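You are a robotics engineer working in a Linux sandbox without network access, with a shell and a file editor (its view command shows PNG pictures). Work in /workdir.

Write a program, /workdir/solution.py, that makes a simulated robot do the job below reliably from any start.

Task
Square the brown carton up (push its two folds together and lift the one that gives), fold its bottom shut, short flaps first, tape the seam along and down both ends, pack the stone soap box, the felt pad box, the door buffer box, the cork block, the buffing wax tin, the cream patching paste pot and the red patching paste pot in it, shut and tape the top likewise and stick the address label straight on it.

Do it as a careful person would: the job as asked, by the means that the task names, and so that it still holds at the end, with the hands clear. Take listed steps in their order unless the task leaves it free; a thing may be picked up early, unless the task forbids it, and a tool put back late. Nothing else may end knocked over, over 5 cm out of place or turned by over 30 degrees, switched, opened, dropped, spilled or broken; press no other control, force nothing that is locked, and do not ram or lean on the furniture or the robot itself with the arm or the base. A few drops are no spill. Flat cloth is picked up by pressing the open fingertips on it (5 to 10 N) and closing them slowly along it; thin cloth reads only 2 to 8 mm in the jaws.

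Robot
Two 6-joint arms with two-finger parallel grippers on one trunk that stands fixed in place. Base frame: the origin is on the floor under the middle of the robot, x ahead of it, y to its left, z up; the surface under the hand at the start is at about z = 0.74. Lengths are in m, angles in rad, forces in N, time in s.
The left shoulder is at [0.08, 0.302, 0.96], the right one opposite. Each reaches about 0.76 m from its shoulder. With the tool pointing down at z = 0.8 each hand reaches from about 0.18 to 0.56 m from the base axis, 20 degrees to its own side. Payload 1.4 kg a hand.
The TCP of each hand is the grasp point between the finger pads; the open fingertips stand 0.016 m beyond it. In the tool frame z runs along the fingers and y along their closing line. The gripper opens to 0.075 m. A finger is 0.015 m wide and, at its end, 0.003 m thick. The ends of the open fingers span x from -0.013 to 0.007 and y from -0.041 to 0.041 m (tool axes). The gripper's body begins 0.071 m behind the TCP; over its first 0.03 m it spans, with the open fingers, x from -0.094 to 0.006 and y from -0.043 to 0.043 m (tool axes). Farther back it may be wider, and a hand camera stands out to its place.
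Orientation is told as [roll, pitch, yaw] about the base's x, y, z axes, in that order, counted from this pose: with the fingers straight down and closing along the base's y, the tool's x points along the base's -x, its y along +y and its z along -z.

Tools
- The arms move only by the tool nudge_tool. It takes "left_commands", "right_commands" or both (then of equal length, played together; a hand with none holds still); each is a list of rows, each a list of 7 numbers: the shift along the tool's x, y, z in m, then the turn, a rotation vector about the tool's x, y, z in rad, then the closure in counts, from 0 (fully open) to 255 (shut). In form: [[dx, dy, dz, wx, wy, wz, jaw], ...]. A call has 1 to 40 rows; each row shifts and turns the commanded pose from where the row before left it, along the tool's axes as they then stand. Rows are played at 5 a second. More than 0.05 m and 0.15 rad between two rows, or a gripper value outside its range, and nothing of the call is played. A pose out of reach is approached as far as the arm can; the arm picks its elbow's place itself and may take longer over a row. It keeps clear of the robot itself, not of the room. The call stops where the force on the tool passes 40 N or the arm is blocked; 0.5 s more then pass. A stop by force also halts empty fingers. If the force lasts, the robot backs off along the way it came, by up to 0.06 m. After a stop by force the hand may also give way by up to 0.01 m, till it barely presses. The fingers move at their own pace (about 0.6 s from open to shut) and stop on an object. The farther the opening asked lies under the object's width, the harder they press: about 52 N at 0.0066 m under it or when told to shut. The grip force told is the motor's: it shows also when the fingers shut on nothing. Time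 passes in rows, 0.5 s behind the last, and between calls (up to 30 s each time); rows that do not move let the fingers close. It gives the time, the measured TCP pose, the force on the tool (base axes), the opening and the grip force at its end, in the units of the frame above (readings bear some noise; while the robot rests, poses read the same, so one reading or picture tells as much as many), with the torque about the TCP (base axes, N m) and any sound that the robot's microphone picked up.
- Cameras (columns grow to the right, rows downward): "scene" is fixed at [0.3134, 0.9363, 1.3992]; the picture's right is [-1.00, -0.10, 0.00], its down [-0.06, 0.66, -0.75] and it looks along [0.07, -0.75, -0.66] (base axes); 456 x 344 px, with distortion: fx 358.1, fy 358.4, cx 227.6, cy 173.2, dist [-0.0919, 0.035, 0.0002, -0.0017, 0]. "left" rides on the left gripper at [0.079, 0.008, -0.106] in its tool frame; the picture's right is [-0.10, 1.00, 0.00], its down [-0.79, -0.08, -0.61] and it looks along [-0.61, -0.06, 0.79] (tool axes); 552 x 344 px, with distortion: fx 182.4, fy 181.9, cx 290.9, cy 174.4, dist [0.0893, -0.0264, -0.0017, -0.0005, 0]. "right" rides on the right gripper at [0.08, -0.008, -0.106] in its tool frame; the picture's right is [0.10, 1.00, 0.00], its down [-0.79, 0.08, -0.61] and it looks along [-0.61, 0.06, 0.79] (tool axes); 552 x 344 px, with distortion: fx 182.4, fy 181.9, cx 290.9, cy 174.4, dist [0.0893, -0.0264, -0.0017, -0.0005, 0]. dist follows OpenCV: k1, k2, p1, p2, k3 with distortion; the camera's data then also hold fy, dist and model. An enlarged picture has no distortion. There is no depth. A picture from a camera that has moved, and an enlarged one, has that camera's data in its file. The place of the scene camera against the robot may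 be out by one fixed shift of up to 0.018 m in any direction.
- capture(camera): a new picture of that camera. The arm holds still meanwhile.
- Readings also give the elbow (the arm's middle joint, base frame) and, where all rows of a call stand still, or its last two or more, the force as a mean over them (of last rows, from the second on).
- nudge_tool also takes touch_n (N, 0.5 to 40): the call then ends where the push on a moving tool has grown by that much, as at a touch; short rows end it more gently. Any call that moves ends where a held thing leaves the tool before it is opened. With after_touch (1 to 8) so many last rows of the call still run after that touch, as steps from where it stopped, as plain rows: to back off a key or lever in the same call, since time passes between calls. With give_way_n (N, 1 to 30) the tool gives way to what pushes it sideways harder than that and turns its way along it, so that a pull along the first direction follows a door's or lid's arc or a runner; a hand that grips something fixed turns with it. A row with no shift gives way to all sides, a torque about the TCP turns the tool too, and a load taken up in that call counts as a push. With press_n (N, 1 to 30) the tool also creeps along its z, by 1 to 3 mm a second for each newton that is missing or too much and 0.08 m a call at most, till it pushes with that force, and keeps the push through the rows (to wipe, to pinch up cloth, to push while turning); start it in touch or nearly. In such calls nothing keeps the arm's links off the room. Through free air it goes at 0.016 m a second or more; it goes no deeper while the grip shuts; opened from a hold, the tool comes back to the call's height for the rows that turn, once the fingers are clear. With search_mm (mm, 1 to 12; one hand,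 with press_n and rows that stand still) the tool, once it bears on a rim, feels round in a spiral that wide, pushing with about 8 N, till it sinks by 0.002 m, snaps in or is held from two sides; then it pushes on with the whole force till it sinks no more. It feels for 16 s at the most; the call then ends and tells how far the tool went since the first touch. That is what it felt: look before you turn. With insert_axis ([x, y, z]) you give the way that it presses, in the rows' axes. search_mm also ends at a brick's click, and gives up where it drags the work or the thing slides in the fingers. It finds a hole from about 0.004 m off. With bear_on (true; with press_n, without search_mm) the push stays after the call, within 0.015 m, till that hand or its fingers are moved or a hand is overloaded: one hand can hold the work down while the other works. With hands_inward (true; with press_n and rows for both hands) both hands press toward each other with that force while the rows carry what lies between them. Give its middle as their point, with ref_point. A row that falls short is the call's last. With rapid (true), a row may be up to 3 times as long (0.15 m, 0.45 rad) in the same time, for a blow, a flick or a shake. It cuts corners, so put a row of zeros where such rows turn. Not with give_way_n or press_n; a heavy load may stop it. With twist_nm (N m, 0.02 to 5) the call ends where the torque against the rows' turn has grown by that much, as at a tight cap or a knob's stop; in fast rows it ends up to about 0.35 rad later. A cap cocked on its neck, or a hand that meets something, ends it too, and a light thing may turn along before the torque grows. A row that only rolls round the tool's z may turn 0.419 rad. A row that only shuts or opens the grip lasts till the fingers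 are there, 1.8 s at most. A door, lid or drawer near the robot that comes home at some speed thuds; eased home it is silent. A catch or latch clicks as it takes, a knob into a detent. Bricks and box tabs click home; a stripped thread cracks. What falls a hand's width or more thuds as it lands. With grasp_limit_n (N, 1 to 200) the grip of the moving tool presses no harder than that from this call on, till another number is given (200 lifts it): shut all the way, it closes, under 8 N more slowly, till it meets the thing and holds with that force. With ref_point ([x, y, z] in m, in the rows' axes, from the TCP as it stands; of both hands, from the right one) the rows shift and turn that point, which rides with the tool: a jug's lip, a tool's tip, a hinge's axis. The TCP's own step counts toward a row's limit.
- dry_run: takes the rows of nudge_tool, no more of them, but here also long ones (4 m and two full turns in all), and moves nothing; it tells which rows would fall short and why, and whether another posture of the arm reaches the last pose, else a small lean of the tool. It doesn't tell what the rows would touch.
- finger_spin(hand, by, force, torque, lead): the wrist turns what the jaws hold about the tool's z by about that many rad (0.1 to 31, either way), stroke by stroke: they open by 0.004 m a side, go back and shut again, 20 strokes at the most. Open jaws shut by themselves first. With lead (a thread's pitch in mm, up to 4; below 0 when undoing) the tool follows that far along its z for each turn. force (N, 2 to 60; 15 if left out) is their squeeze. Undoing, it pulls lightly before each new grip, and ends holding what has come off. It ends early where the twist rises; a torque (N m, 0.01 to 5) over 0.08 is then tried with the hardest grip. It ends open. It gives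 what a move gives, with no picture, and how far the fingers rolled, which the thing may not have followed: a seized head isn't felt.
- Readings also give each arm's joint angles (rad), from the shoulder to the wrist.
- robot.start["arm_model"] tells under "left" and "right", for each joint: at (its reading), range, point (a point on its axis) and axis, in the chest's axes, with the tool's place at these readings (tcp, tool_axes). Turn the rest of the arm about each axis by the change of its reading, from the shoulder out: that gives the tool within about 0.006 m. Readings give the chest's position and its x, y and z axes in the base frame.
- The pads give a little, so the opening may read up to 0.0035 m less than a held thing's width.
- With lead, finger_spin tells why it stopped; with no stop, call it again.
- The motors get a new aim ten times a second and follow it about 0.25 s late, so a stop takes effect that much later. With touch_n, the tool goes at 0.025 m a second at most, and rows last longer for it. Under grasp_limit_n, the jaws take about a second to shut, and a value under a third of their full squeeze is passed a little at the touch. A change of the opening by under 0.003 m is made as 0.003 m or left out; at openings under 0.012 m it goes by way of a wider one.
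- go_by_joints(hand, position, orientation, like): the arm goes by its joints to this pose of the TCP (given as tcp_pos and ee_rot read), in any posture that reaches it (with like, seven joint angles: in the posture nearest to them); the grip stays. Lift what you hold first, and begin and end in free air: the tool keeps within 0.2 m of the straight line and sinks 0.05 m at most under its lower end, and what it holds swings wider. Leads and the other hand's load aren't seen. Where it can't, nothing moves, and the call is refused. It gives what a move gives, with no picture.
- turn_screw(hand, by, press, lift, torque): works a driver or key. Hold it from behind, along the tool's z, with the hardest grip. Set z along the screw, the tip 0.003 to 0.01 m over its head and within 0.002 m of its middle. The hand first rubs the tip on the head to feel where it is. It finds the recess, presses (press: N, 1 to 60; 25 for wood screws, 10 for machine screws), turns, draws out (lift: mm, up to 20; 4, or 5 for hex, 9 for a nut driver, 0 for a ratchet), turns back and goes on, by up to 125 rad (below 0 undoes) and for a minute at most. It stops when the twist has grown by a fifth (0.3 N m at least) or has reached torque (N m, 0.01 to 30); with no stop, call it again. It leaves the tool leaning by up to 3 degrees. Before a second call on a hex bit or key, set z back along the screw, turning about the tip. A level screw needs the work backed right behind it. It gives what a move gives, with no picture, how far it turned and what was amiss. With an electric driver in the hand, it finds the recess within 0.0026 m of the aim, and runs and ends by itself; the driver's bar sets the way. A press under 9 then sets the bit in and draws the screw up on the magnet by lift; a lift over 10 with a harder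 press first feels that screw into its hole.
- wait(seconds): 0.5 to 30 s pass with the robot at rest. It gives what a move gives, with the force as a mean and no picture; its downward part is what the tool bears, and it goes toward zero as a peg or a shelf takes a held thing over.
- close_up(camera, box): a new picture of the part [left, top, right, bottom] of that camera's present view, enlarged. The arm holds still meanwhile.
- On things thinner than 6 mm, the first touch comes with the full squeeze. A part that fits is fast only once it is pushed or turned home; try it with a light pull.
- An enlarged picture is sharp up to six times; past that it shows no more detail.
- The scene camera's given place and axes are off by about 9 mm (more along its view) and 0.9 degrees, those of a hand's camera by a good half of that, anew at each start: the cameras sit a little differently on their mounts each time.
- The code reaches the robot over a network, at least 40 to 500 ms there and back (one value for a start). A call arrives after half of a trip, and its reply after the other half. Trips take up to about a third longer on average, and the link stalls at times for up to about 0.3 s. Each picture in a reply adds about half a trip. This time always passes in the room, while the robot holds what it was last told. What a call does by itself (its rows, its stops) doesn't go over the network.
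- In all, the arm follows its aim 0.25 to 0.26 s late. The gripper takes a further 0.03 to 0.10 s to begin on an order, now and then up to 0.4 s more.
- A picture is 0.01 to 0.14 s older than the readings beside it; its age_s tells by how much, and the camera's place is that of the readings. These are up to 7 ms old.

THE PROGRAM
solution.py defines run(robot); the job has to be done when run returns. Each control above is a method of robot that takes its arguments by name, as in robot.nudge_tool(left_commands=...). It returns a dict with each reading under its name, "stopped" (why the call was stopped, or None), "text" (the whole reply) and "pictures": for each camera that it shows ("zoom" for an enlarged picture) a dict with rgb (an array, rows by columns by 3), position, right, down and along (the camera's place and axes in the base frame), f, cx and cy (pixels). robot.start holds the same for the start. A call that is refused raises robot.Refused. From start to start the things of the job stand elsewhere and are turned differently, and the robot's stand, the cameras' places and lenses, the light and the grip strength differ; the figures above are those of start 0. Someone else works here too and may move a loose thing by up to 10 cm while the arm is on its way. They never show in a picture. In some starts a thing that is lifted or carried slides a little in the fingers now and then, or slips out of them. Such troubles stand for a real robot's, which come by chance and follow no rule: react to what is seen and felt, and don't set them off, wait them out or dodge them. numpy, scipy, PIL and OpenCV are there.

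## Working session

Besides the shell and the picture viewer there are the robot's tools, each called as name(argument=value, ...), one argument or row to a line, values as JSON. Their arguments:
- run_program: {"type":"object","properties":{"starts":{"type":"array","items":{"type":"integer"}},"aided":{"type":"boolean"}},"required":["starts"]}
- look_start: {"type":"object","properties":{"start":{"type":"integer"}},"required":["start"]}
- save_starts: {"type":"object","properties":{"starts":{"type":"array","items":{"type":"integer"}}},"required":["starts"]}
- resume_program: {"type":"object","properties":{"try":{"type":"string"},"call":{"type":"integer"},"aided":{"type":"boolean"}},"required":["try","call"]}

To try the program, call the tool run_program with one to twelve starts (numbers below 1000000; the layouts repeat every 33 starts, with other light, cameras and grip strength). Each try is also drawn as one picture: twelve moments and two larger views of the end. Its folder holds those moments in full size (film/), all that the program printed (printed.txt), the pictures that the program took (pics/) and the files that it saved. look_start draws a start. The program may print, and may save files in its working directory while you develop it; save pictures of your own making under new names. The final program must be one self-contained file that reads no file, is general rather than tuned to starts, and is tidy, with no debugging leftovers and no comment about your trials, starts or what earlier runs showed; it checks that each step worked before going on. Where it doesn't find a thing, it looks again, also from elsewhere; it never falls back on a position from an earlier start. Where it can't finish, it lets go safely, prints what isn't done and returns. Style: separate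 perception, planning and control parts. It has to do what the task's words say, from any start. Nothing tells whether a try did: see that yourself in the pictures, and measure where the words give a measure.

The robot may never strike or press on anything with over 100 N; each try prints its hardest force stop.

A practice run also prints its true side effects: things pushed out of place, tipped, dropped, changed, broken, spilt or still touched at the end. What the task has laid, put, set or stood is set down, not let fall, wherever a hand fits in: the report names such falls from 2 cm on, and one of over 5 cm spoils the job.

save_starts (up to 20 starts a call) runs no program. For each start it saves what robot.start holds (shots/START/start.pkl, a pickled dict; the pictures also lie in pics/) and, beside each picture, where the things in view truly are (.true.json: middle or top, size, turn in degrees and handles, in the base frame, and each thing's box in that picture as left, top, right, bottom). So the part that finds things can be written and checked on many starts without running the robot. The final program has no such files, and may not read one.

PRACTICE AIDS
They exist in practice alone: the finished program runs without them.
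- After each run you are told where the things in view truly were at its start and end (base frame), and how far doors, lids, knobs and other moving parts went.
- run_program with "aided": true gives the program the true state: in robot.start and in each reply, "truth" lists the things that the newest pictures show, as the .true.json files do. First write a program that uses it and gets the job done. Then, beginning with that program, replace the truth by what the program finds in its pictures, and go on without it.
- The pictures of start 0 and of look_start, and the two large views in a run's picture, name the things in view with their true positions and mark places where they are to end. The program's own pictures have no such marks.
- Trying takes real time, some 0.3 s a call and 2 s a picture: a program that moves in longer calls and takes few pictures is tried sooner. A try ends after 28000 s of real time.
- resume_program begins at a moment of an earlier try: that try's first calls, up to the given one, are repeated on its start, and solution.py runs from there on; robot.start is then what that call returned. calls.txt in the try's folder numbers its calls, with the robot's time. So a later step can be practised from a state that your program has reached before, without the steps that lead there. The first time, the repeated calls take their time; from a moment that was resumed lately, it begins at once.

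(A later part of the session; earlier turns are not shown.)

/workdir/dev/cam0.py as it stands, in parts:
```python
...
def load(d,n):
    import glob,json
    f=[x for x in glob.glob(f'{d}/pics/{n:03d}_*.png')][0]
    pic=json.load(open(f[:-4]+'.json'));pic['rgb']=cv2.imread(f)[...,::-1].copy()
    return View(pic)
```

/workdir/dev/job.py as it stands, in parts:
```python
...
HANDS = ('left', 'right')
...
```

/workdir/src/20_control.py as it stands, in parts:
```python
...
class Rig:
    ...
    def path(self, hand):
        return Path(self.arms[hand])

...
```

run_program(
  starts=[9,0,17,5,22,30],
  aided=true,
)

```text
start 9: the program ran to its end; ended at 122 s after 90 calls; force stops 0; side effects: none; picture: runs/032_start9/film.png
truly, at the start (base frame, m): brown carton middle [0.498, -0.03, 0.742], turned -98.0 degrees; stone soap box middle [0.429, 0.272, 0.754], turned -140.0 degrees; brown carton inside top [0.454, -0.024, 0.818], turned -98.0 degrees; felt pad box middle [0.559, 0.254, 0.756], turned 136.0 degrees; door buffer box middle [0.51, 0.42, 0.752], turned 135.0 degrees; cork block middle [0.682, 0.232, 0.753], turned 36.0 degrees; buffing wax tin middle [0.374, 0.162, 0.755], turned 38.0 degrees; patching paste pot middle [0.417, 0.404, 0.76], turned 57.0 degrees; patching paste pot middle [0.702, 0.341, 0.76], turned -101.0 degrees; address label middle [0.611, -0.557, 0.815], turned -79.0 degrees; brown carton front bottom flap middle [0.41, -0.018, 0.742], turned to 0.0 degrees (shut 90.0, open 0.0); brown carton back bottom flap middle [0.389, -0.166, 0.751], turned to 0.0 degrees (shut 90.0, open 0.0); brown carton left bottom flap middle [0.419, 0.016, 0.748], turned to 0.0 degrees (shut 90.0, open 0.0); brown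 carton back wall middle [0.477, -0.179, 0.751], turned to 178.0 degrees (shut 90.0, open 0.0); brown carton left wall middle [0.503, 0.005, 0.748], turned to 2.0 degrees (shut 90.0, open 0.0); brown carton right wall middle [0.472, -0.214, 0.744], turned to 2.0 degrees (shut 90.0, open 0.0)
truly, at the end (base frame, m): brown carton middle [0.498, -0.03, 0.742], turned -98.0 degrees; stone soap box middle [0.429, 0.272, 0.754], turned -140.0 degrees; brown carton inside top [0.454, -0.024, 0.818], turned -98.0 degrees; felt pad box middle [0.559, 0.254, 0.756], turned 136.0 degrees; cork block middle [0.682, 0.232, 0.753], turned 36.0 degrees; buffing wax tin middle [0.374, 0.162, 0.755], turned 38.0 degrees; patching paste pot middle [0.417, 0.404, 0.76], turned 57.0 degrees; patching paste pot middle [0.702, 0.341, 0.76], turned -101.0 degrees; address label middle [0.611, -0.557, 0.815], turned -79.0 degrees; red tape gun middle [0.504, -0.369, 0.769], turned 7.0 degrees; brown carton right wall middle [0.472, -0.214, 0.744], turned to 2.0 degrees (shut 90.0, open 0.0); brown carton back wall middle [0.477, -0.179, 0.751], turned to 178.0 degrees (shut 90.0, open 0.0); brown carton back bottom flap middle [0.389, -0.166, 0.751], turned to 0.0 degrees (shut 90.0, open 0.0); brown carton back top flap middle [0.565, -0.191, 0.751], turned to 0.0 degrees (shut 90.0, open 0.0); label feeder middle [0.637, -0.552, 0.777], turned -79.0 degrees; brown carton front bottom flap middle [0.41, -0.018, 0.742], turned to 0.0 degrees (shut 90.0, open 0.0)
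truly, parts that move: brown carton front bottom flap turns from 90 (shut) to 0 (open) degrees: 0 at the start, 0 to 0 on the way, 0 at the end; brown carton back bottom flap turns from 90 (shut) to 0 (open) degrees: 0 at the start, 0 to 0 on the way, 0 at the end; brown carton left bottom flap turns from 90 (shut) to 0 (open) degrees: 0 at the start, 0 to 0 on the way, 0 at the end; brown carton back wall turns from 90 (shut) to 0 (open) degrees: 178 at the start, 178 to 178 on the way, 178 at the end; brown carton left wall turns from 90 (shut) to 0 (open) degrees: 2 at the start, 2 to 2 on the way, 2 at the end; brown carton right wall turns from 90 (shut) to 0 (open) degrees: 2 at the start, 2 to 2 on the way, 2 at the end; brown carton back top flap turns from 90 (shut) to 0 (open) degrees: 0 at the start, 0 to 0 on the way, 0 at the end; brown carton right bottom flap turns from 90 (shut) to 0 (open) degrees: -0 at the start, -0 to -0 on the way, -0 at the end

start 0: the program ran to its end; ended at 124 s after 90 calls; force stops 0; side effects: none; picture: runs/032_start0/film.png
truly, at the start (base frame, m): brown carton middle [0.524, 0.149, 0.742], turned -98.0 degrees; stone soap box middle [0.393, 0.456, 0.754], turned 95.0 degrees; brown carton inside top [0.479, 0.155, 0.818], turned -98.0 degrees; felt pad box middle [0.63, 0.489, 0.756], turned 123.0 degrees; door buffer box middle [0.712, 0.297, 0.752], turned -74.0 degrees; cork block middle [0.512, 0.465, 0.753], turned -77.0 degrees; buffing wax tin middle [0.443, 0.357, 0.755], turned -114.0 degrees; patching paste pot middle [0.518, 0.586, 0.76], turned 57.0 degrees; patching paste pot middle [0.315, 0.327, 0.76], turned 96.0 degrees; address label middle [0.481, -0.379, 0.815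], turned -108.0 degrees; brown carton back bottom flap middle [0.415, 0.013, 0.751], turned to 0.0 degrees (shut 90.0, open 0.0); brown carton back wall middle [0.503, 0.001, 0.751], turned to 178.0 degrees (shut 90.0, open 0.0); brown carton front bottom flap middle [0.436, 0.161, 0.742], turned to 0.0 degrees (shut 90.0, open 0.0); brown carton left bottom flap middle [0.444, 0.195, 0.748], turned to 0.0 degrees (shut 90.0, open 0.0); red tape gun middle [0.454, -0.219, 0.769], turned 7.0 degrees; brown carton back top flap middle [0.591, -0.012, 0.751], turned to 0.0 degrees (shut 90.0, open 0.0)
truly, at the end (base frame, m): brown carton middle [0.524, 0.149, 0.742], turned -98.0 degrees; stone soap box middle [0.393, 0.456, 0.754], turned 95.0 degrees; brown carton inside top [0.479, 0.155, 0.818], turned -98.0 degrees; felt pad box middle [0.63, 0.489, 0.756], turned 123.0 degrees; door buffer box middle [0.712, 0.297, 0.752], turned -74.0 degrees; cork block middle [0.512, 0.465, 0.753], turned -77.0 degrees; buffing wax tin middle [0.443, 0.357, 0.755], turned -114.0 degrees; patching paste pot middle [0.518, 0.586, 0.76], turned 57.0 degrees; patching paste pot middle [0.315, 0.327, 0.76], turned 96.0 degrees; address label middle [0.481, -0.379, 0.815], turned -108.0 degrees; label feeder middle [0.506, -0.387, 0.777], turned -108.0 degrees; red tape gun middle [0.454, -0.219, 0.769], turned 7.0 degrees; brown carton left bottom flap middle [0.444, 0.195, 0.748], turned to 0.0 degrees (shut 90.0, open 0.0); brown carton front bottom flap middle [0.436, 0.161, 0.742], turned to 0.0 degrees (shut 90.0, open 0.0); brown carton left wall middle [0.528, 0.184, 0.748], turned to 2.0 degrees (shut 90.0, open 0.0); brown carton left top flap middle [0.612, 0.172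, 0.748], turned to 0.0 degrees (shut 90.0, open 0.0)
truly, parts that move: brown carton back bottom flap turns from 90 (shut) to 0 (open) degrees: 0 at the start, 0 to 0 on the way, 0 at the end; brown carton back wall turns from 90 (shut) to 0 (open) degrees: 178 at the start, 178 to 178 on the way, 178 at the end; brown carton front bottom flap turns from 90 (shut) to 0 (open) degrees: 0 at the start, 0 to 0 on the way, 0 at the end; brown carton left bottom flap turns from 90 (shut) to 0 (open) degrees: 0 at the start, 0 to 0 on the way, 0 at the end; brown carton back top flap turns from 90 (shut) to 0 (open) degrees: 0 at the start, 0 to 0 on the way, 0 at the end; brown carton left wall turns from 90 (shut) to 0 (open) degrees: 2 at the start, 2 to 2 on the way, 2 at the end; brown carton left top flap turns from 90 (shut) to 0 (open) degrees: 0 at the start, 0 to 0 on the way, 0 at the end; brown carton right bottom flap turns from 90 (shut) to 0 (open) degrees: -0 at the start, -0 to -0 on the way, -0 at the end

start 17: the program ran to its end; ended at 164 s after 90 calls; force stops 0; side effects: none; picture: runs/032_start17/film.png
truly, at the start (base frame, m): brown carton middle [0.427, 0.029, 0.742], turned -80.0 degrees; stone soap box middle [0.631, 0.442, 0.754], turned -2.0 degrees; brown carton inside top [0.383, 0.021, 0.818], turned -80.0 degrees; felt pad box middle [0.422, 0.213, 0.756], turned -161.0 degrees; door buffer box middle [0.434, 0.411, 0.752], turned 170.0 degrees; cork block middle [0.376, 0.324, 0.753], turned 8.0 degrees; buffing wax tin middle [0.537, 0.215, 0.755], turned -62.0 degrees; patching paste pot middle [0.646, 0.364, 0.76], turned 171.0 degrees; patching paste pot middle [0.608, 0.025, 0.76], turned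 65.0 degrees; address label middle [0.498, -0.498, 0.815], turned -105.0 degrees; red tape gun middle [0.454, -0.319, 0.769], turned 7.0 degrees; label feeder middle [0.523, -0.505, 0.777], turned -105.0 degrees; brown carton right bottom flap middle [0.375, -0.168, 0.744], turned to -0.0 degrees (shut 90.0, open 0.0); brown carton back bottom flap middle [0.365, -0.134, 0.751], turned to 0.0 degrees (shut 90.0, open 0.0); brown carton back wall middle [0.453, -0.119, 0.751], turned to 178.0 degrees (shut 90.0, open 0.0); brown carton back top flap middle [0.54, -0.103, 0.751], turned to 0.0 degrees (shut 90.0, open 0.0)
truly, at the end (base frame, m): brown carton middle [0.427, 0.029, 0.742], turned -80.0 degrees; stone soap box middle [0.631, 0.442, 0.754], turned -2.0 degrees; brown carton inside top [0.383, 0.021, 0.818], turned -80.0 degrees; felt pad box middle [0.422, 0.213, 0.756], turned -161.0 degrees; cork block middle [0.376, 0.324, 0.753], turned 8.0 degrees; buffing wax tin middle [0.537, 0.215, 0.755], turned -62.0 degrees; patching paste pot middle [0.646, 0.364, 0.76], turned 171.0 degrees; patching paste pot middle [0.608, 0.025, 0.76], turned 65.0 degrees; address label middle [0.498, -0.498, 0.815], turned -105.0 degrees; red tape gun middle [0.454, -0.319, 0.769], turned 7.0 degrees; label feeder middle [0.523, -0.505, 0.777], turned -105.0 degrees; brown carton right wall middle [0.459, -0.154, 0.744], turned to 2.0 degrees (shut 90.0, open 0.0); brown carton back bottom flap middle [0.365, -0.134, 0.751], turned to 0.0 degrees (shut 90.0, open 0.0); brown carton back wall middle [0.453, -0.119, 0.751], turned to 178.0 degrees (shut 90.0, open 0.0); brown carton right top flap middle [0.543, -0.139, 0.744], turned to -0.0 degrees (shut 90.0, open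 0.0); brown carton back top flap middle [0.54, -0.103, 0.751], turned to 0.0 degrees (shut 90.0, open 0.0)
truly, parts that move: brown carton right bottom flap turns from 90 (shut) to 0 (open) degrees: -0 at the start, -0 to -0 on the way, -0 at the end; brown carton back bottom flap turns from 90 (shut) to 0 (open) degrees: 0 at the start, 0 to 0 on the way, 0 at the end; brown carton back wall turns from 90 (shut) to 0 (open) degrees: 178 at the start, 178 to 178 on the way, 178 at the end; brown carton back top flap turns from 90 (shut) to 0 (open) degrees: 0 at the start, 0 to 0 on the way, 0 at the end; brown carton left wall turns from 90 (shut) to 0 (open) degrees: 2 at the start, 2 to 2 on the way, 2 at the end; brown carton right wall turns from 90 (shut) to 0 (open) degrees: 2 at the start, 2 to 2 on the way, 2 at the end; brown carton left bottom flap turns from 90 (shut) to 0 (open) degrees: 0 at the start, 0 to 0 on the way, 0 at the end; brown carton front bottom flap turns from 90 (shut) to 0 (open) degrees: 0 at the start, 0 to 0 on the way, 0 at the end

start 5: the program ran to its end; ended at 160 s after 90 calls; force stops 0; side effects: none; picture: runs/032_start5/film.png
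truly, at the start (base frame, m): brown carton middle [0.463, 0.069, 0.742], turned -68.0 degrees; stone soap box middle [0.629, 0.473, 0.754], turned 19.0 degrees; brown carton inside top [0.422, 0.053, 0.818], turned -68.0 degrees; felt pad box middle [0.478, 0.44, 0.756], turned -125.0 degrees; door buffer box middle [0.571, 0.353, 0.752], turned -180.0 degrees; cork block middle [0.544, 0.264, 0.753], turned -131.0 degrees; buffing wax tin middle [0.36, 0.279, 0.755], turned -118.0 degrees; patching paste pot middle [0.4, 0.402, 0.76], turned -12.0 degrees; patching paste pot middle [0.442, 0.286, 0.76], turned 68.0 degrees; address label middle [0.53, -0.453, 0.815], turned -103.0 degrees; brown carton left bottom flap middle [0.371, 0.07, 0.748], turned to 0.0 degrees (shut 90.0, open 0.0); brown carton front bottom flap middle [0.381, 0.036, 0.742], turned to 0.0 degrees (shut 90.0, open 0.0); brown carton back bottom flap middle [0.436, -0.103, 0.751], turned to 0.0 degrees (shut 90.0, open 0.0); brown carton left wall middle [0.45, 0.102, 0.748], turned to 2.0 degrees (shut 90.0, open 0.0); brown carton left top flap middle [0.529, 0.133, 0.748], turned to 0.0 degrees (shut 90.0, open 0.0); brown carton back wall middle [0.519, -0.07, 0.751], turned to 178.0 degrees (shut 90.0, open 0.0)
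truly, at the end (base frame, m): brown carton middle [0.463, 0.069, 0.742], turned -68.0 degrees; stone soap box middle [0.629, 0.473, 0.754], turned 19.0 degrees; brown carton inside top [0.422, 0.053, 0.818], turned -68.0 degrees; door buffer box middle [0.571, 0.353, 0.752], turned -180.0 degrees; cork block middle [0.544, 0.264, 0.753], turned -131.0 degrees; buffing wax tin middle [0.36, 0.279, 0.755], turned -118.0 degrees; patching paste pot middle [0.4, 0.402, 0.76], turned -12.0 degrees; patching paste pot middle [0.442, 0.286, 0.76], turned 68.0 degrees; address label middle [0.53, -0.453, 0.815], turned -103.0 degrees; red tape gun middle [0.454, -0.269, 0.769], turned 7.0 degrees; label feeder middle [0.556, -0.459, 0.777], turned -103.0 degrees; brown carton back bottom flap middle [0.436, -0.103, 0.751], turned to 0.0 degrees (shut 90.0, open 0.0); brown carton right wall middle [0.532, -0.103, 0.744], turned to 2.0 degrees (shut 90.0, open 0.0); brown carton left wall middle [0.45, 0.102, 0.748], turned to 2.0 degrees (shut 90.0, open 0.0); brown carton left bottom flap middle [0.371, 0.07, 0.748], turned to 0.0 degrees (shut 90.0, open 0.0); brown carton back wall middle [0.519, -0.07, 0.751], turned to 178.0 degrees (shut 90.0, open 0.0)
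truly, parts that move: brown carton left bottom flap turns from 90 (shut) to 0 (open) degrees: 0 at the start, 0 to 0 on the way, 0 at the end; brown carton front bottom flap turns from 90 (shut) to 0 (open) degrees: 0 at the start, 0 to 0 on the way, 0 at the end; brown carton back bottom flap turns from 90 (shut) to 0 (open) degrees: 0 at the start, 0 to 0 on the way, 0 at the end; brown carton left wall turns from 90 (shut) to 0 (open) degrees: 2 at the start, 2 to 2 on the way, 2 at the end; brown carton left top flap turns from 90 (shut) to 0 (open) degrees: 0 at the start, 0 to 0 on the way, 0 at the end; brown carton back wall turns from 90 (shut) to 0 (open) degrees: 178 at the start, 178 to 178 on the way, 178 at the end; brown carton right bottom flap turns from 90 (shut) to 0 (open) degrees: -0 at the start, -0 to -0 on the way, -0 at the end; brown carton front top flap turns from 90 (shut) to 0 (open) degrees: 0 at the start, 0 to 0 on the way, 0 at the end

start 22: the program ran to its end; ended at 122 s after 90 calls; force stops 0; side effects: none; picture: runs/032_start22/film.png
truly, at the start (base frame, m): brown carton middle [0.472, 0.237, 0.742], turned -94.0 degrees; stone soap box middle [0.348, 0.449, 0.754], turned 56.0 degrees; brown carton inside top [0.428, 0.24, 0.818], turned -94.0 degrees; felt pad box middle [0.454, 0.477, 0.756], turned -55.0 degrees; door buffer box middle [0.478, 0.593, 0.752], turned 113.0 degrees; cork block middle [0.565, 0.435, 0.753], turned 64.0 degrees; buffing wax tin middle [0.386, 0.566, 0.755], turned -92.0 degrees; patching paste pot middle [0.65, 0.4, 0.76], turned -95.0 degrees; patching paste pot middle [0.624, 0.175, 0.76], turned -36.0 degrees; address label middle [0.389, -0.346, 0.815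], turned -128.0 degrees; brown carton right bottom flap middle [0.376, 0.058, 0.744], turned to -0.0 degrees (shut 90.0, open 0.0); brown carton back bottom flap middle [0.375, 0.093, 0.751], turned to 0.0 degrees (shut 90.0, open 0.0); brown carton back wall middle [0.463, 0.088, 0.751], turned to 178.0 degrees (shut 90.0, open 0.0); brown carton front bottom flap middle [0.384, 0.243, 0.742], turned to 0.0 degrees (shut 90.0, open 0.0); red tape gun middle [0.454, -0.169, 0.769], turned 7.0 degrees; brown carton left bottom flap middle [0.39, 0.278, 0.748], turned to 0.0 degrees (shut 90.0, open 0.0)
truly, at the end (base frame, m): brown carton middle [0.472, 0.237, 0.742], turned -94.0 degrees; stone soap box middle [0.348, 0.449, 0.754], turned 56.0 degrees; brown carton inside top [0.428, 0.24, 0.818], turned -94.0 degrees; felt pad box middle [0.454, 0.477, 0.756], turned -55.0 degrees; door buffer box middle [0.478, 0.593, 0.752], turned 113.0 degrees; cork block middle [0.565, 0.435, 0.753], turned 64.0 degrees; buffing wax tin middle [0.386, 0.566, 0.755], turned -92.0 degrees; patching paste pot middle [0.65, 0.4, 0.76], turned -95.0 degrees; patching paste pot middle [0.624, 0.175, 0.76], turned -36.0 degrees; address label middle [0.389, -0.346, 0.815], turned -128.0 degrees; label feeder middle [0.409, -0.362, 0.777], turned -128.0 degrees; brown carton left bottom flap middle [0.39, 0.278, 0.748], turned to 0.0 degrees (shut 90.0, open 0.0); red tape gun middle [0.454, -0.169, 0.769], turned 7.0 degrees; brown carton front bottom flap middle [0.384, 0.243, 0.742], turned to 0.0 degrees (shut 90.0, open 0.0); brown carton left wall middle [0.475, 0.272, 0.748], turned to 2.0 degrees (shut 90.0, open 0.0); brown carton left top flap middle [0.559, 0.267,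 0.748], turned to 0.0 degrees (shut 90.0, open 0.0)
truly, parts that move: brown carton right bottom flap turns from 90 (shut) to 0 (open) degrees: -0 at the start, -0 to -0 on the way, -0 at the end; brown carton back bottom flap turns from 90 (shut) to 0 (open) degrees: 0 at the start, 0 to 0 on the way, 0 at the end; brown carton back wall turns from 90 (shut) to 0 (open) degrees: 178 at the start, 178 to 178 on the way, 178 at the end; brown carton front bottom flap turns from 90 (shut) to 0 (open) degrees: 0 at the start, 0 to 0 on the way, 0 at the end; brown carton left bottom flap turns from 90 (shut) to 0 (open) degrees: 0 at the start, 0 to 0 on the way, 0 at the end; brown carton left wall turns from 90 (shut) to 0 (open) degrees: 2 at the start, 2 to 2 on the way, 2 at the end; brown carton left top flap turns from 90 (shut) to 0 (open) degrees: 0 at the start, 0 to 0 on the way, 0 at the end; brown carton right wall turns from 90 (shut) to 0 (open) degrees: 2 at the start, 2 to 2 on the way, 2 at the end

start 30: the program ran to its end; ended at 152 s after 90 calls; force stops 0; side effects: none; picture: runs/032_start30/film.png
truly, at the start (base frame, m): stone soap box middle [0.455, 0.514, 0.754], turned -117.0 degrees; brown carton inside top [0.421, 0.089, 0.818], turned -96.0 degrees; felt pad box middle [0.369, 0.364, 0.756], turned 102.0 degrees; door buffer box middle [0.642, 0.114, 0.752], turned 93.0 degrees; cork block middle [0.55, 0.257, 0.753], turned -29.0 degrees; buffing wax tin middle [0.364, 0.269, 0.755], turned -88.0 degrees; patching paste pot middle [0.509, 0.366, 0.76], turned -25.0 degrees; patching paste pot middle [0.46, 0.272, 0.76], turned 75.0 degrees; address label middle [0.43, -0.423, 0.815], turned -99.0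 degrees; brown carton back bottom flap middle [0.363, -0.056, 0.751], turned to 0.0 degrees (shut 90.0, open 0.0); brown carton front bottom flap middle [0.377, 0.094, 0.742], turned to 0.0 degrees (shut 90.0, open 0.0); brown carton back wall middle [0.451, -0.064, 0.751], turned to 178.0 degrees (shut 90.0, open 0.0); brown carton left bottom flap middle [0.385, 0.128, 0.748], turned to 0.0 degrees (shut 90.0, open 0.0); brown carton left wall middle [0.469, 0.12, 0.748], turned to 2.0 degrees (shut 90.0, open 0.0); brown carton back top flap middle [0.539, -0.073, 0.751], turned to 0.0 degrees (shut 90.0, open 0.0); red tape gun middle [0.454, -0.269, 0.769], turned 7.0 degrees
truly, at the end (base frame, m): brown carton middle [0.466, 0.085, 0.742], turned -96.0 degrees; stone soap box middle [0.455, 0.514, 0.754], turned -117.0 degrees; brown carton inside top [0.421, 0.089, 0.818], turned -96.0 degrees; felt pad box middle [0.369, 0.364, 0.756], turned 102.0 degrees; door buffer box middle [0.642, 0.114, 0.752], turned 93.0 degrees; cork block middle [0.55, 0.257, 0.753], turned -29.0 degrees; buffing wax tin middle [0.364, 0.269, 0.755], turned -88.0 degrees; patching paste pot middle [0.509, 0.366, 0.76], turned -25.0 degrees; patching paste pot middle [0.46, 0.272, 0.76], turned 75.0 degrees; address label middle [0.43, -0.423, 0.815], turned -99.0 degrees; label feeder middle [0.456, -0.427, 0.777], turned -99.0 degrees; red tape gun middle [0.454, -0.269, 0.769], turned 7.0 degrees; brown carton left bottom flap middle [0.385, 0.128, 0.748], turned to 0.0 degrees (shut 90.0, open 0.0); brown carton right wall middle [0.447, -0.1, 0.744], turned to 2.0 degrees (shut 90.0, open 0.0); brown carton right top flap middle [0.532, -0.108, 0.744], turned to -0.0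 degrees (shut 90.0, open 0.0); brown carton front bottom flap middle [0.377, 0.094, 0.742], turned to 0.0 degrees (shut 90.0, open 0.0)
truly, parts that move: brown carton back bottom flap turns from 90 (shut) to 0 (open) degrees: 0 at the start, 0 to 0 on the way, 0 at the end; brown carton front bottom flap turns from 90 (shut) to 0 (open) degrees: 0 at the start, 0 to 0 on the way, 0 at the end; brown carton back wall turns from 90 (shut) to 0 (open) degrees: 178 at the start, 178 to 178 on the way, 178 at the end; brown carton left bottom flap turns from 90 (shut) to 0 (open) degrees: 0 at the start, 0 to 0 on the way, 0 at the end; brown carton left wall turns from 90 (shut) to 0 (open) degrees: 2 at the start, 2 to 2 on the way, 2 at the end; brown carton back top flap turns from 90 (shut) to 0 (open) degrees: 0 at the start, 0 to 0 on the way, 0 at the end; brown carton right bottom flap turns from 90 (shut) to 0 (open) degrees: -0 at the start, -0 to -0 on the way, -0 at the end; brown carton right wall turns from 90 (shut) to 0 (open) degrees: 2 at the start, 2 to 2 on the way, 2 at the end
```

```bash
cd /workdir; head -40 runs/032_start9/log.txt | cut -c1-200; grep -c STOP runs/032_*/log.txt
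cat > /tmp/a.py <<'E'
import sys;sys.path.insert(0,'/workdir/dev')
from dbg import *
ims=[]
for s in (9,0,17):
    g,shots,tips,start=pickle.load(open(f'/workdir/runs/032_start{s}/shots.pkl','rb'))
    ims.append(np.hstack([cv2.resize(v.rgb,(480,299)) for h in HANDS for v in tips[h]]))
    for h in HANDS: print(s,h,tips[h][0].rgb.shape,tips[h][0].lens.ravel()[[0,2,5]],[v.opening for v in tips[h]])
cv2.imwrite('/workdir/tmp/m.png',np.vstack(ims)[...,::-1])
E
python3 /tmp/a.py
```

```text
#1 t=3 0 L[0.359,0.329,0.98] e[-1,-1,0] F[5,1,3] w75 R[0.36,-0.329,0.978] e[0,1,-2] F[0,1,3] w75
#10 t=12 1 L[0.328,0.081,0.985] e[-1,0,-3] F[0,1,2] w75 R[0.491,-0.463,0.872] e[-1,1,3] F[-9,0,-1] w74
#13 t=15 2 L[0.462,-0.019,0.961] e[-2,1,1] F[-7,7,-3] w75 R[0.383,-0.353,1.015] e[-2,0,0] F[-1,1,-3] w74
#16 t=19 3 L[0.424,0.135,0.878] e[-1,2,-4] F[6,-3,0] w75 R[0.391,-0.478,0.899] e[-2,1,-2] F[1,0,3] w74
#19 t=23 4 L[0.46,0.418,0.996] e[-1,3,2] F[-6,-5,-3] w75 R[0.394,-0.032,0.906] e[-3,0,-1] F[-3,-5,1] w74
#22 t=26 5 L[0.519,0.302,0.925] e[-2,-2,-6] F[4,-1,1] w75 R[0.452,-0.063,0.92] e[0,-2,-1] F[-6,-5,-3] w74
#25 t=29 6 L[0.38,0.303,1.013] e[0,1,5] F[2,-2,3] w75 R[0.412,-0.034,0.915] e[-1,1,-4] F[6,4,0] w74
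#28 t=33 7 L[0.49,0.351,0.942] e[-1,1,-1] F[-5,-3,-3] w75 R[0.469,-0.356,0.945] e[0,-3,-1] F[-8,0,-2] w74
#31 t=38 8 L[0.394,0.396,0.878] e[-1,0,-3] F[4,2,0] w75 R[0.389,-0.43,0.908] e[-2,0,-4] F[4,-5,-1] w74
#34 t=42 9 L[0.368,0.264,0.884] e[-1,0,-2] F[-5,-1,-2] w75 R[0.417,-0.503,0.892] e[-1,2,2] F[-9,4,-2] w74
#37 t=46 10 L[0.442,0.023,1.011] e[-1,0,2] F[-4,6,-3] w75 R[0.413,-0.269,0.876] e[-4,2,0] F[5,2,1] w74
#40 t=50 11 L[0.377,0.088,0.924] e[-1,1,-3] F[4,-3,1] w75 R[0.364,-0.487,0.99] e[-2,0,0] F[-5,4,-4] w74
#43 t=53 12 L[0.357,0.037,0.97] e[0,1,-1] F[4,-4,2] w75 R[0.412,-0.352,0.884] e[-2,0,-3] F[3,-2,0] w74
#46 t=58 13 L[0.465,0.333,0.924] e[-2,2,1] F[-7,-2,-2] w75 R[0.47,0.01,0.989] e[-2,1,1] F[-7,-6,-5] w74
#49 t=61 14 L[0.457,0.335,1.015] e[0,0,-2] F[0,1,-3] w75 R[0.328,-0.042,0.949] e[-2,2,-2] F[3,5,1] w74
#52 t=65 15 L[0.427,0.436,0.969] e[1,0,2] F[0,0,3] w75 R[0.531,-0.007,0.895] e[2,-3,2] F[-8,-7,-2] w74
#55 t=69 16 L[0.441,0.362,0.926] e[-1,-1,-5] F[2,1,3] w75 R[0.347,-0.278,0.933] e[1,-2,1] F[3,1,1] w74
#58 t=74 17 L[0.488,0.493,1.021] e[-1,-1,0] F[-8,-4,-6] w75 R[0.399,-0.31,0.982] e[1,-1,-1] F[-4,1,-2] w74
#61 t=80 18 L[0.347,0.344,0.956] e[-1,-2,-2] F[5,-2,0] w75 R[0.485,-0.457,0.896] e[-1,0,1] F[1,-1,3] w74
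#64 t=84 19 L[0.403,-0.034,0.975] e[1,3,-1] F[-6,6,-2] w75 R[0.415,-0.289,0.93] e[-1,0,0] F[5,-2,2] w74
#67 t=88 20 L[0.526,-0.004,0.909] e[-1,3,-2] F[0,-2,2] w75 R[0.425,-0.469,0.908] e[-2,-2,-1] F[-4,4,0] w74
#70 t=93 21 L[0.481,-0.103,0.996] e[0,2,3] F[-7,7,-3] w75 R[0.374,-0.398,0.92] e[-1,1,-2] F[5,-1,1] w74
#73 t=98 22 L[0.499,0.476,0.98] e[-3,3,-1] F[-8,-5,-5] w75 R[0.392,-0.068,0.88] e[-1,-2,-3] F[-5,-2,-1] w74
#76 t=103 23 L[0.355,0.47,1.001] e[0,1,-2] F[3,5,2] w75 R[0.36,-0.086,0.896] e[-2,-1,-1] F[0,0,2] w74
#79 t=109 24 L[0.375,0.418,0.939] e[-1,0,-1] F[1,1,2] w75 R[0.446,-0.051,0.893] e[0,-1,0] F[-6,-6,-1] w74
#82 t=112 25 L[0.37,0.513,0.936] e[0,0,-3] F[4,6,1] w75 R[0.353,-0.272,1.018] e[1,-2,2] F[4,0,3] w74
#85 t=117 26 L[0.468,0.269,0.878] e[-2,-1,-4] F[-1,0,3] w75 R[0.418,-0.38,1.019] e[-3,0,-2] F[-6,6,-4] w74
#88 t=121 27 L[0.326,0.328,0.945] e[-1,0,-1] F[0,-3,-4] w75 R[0.413,-0.352,0.894] e[-2,1,-3] F[8,-1,2] w74
runs/032_start0/log.txt:0
runs/032_start17/log.txt:0
runs/032_start22/log.txt:0
runs/032_start30/log.txt:0
runs/032_start5/log.txt:0
runs/032_start9/log.txt:0
9 left (347, 552, 3) [568.2 278.4 198.6] [0.075, 0.0]
9 right (347, 552, 3) [568.2 278.4 198.6] [0.075, 0.0]
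0 left (347, 552, 3) [568.2 278.4 198.6] [0.0749, 0.0]
0 right (347, 552, 3) [568.2 278.4 198.6] [0.0749, 0.0]
17 left (347, 552, 3) [568.2 278.4 198.6] [0.075, 0.0]
17 right (347, 552, 3) [568.2 278.4 198.6] [0.075, 0.0]
```

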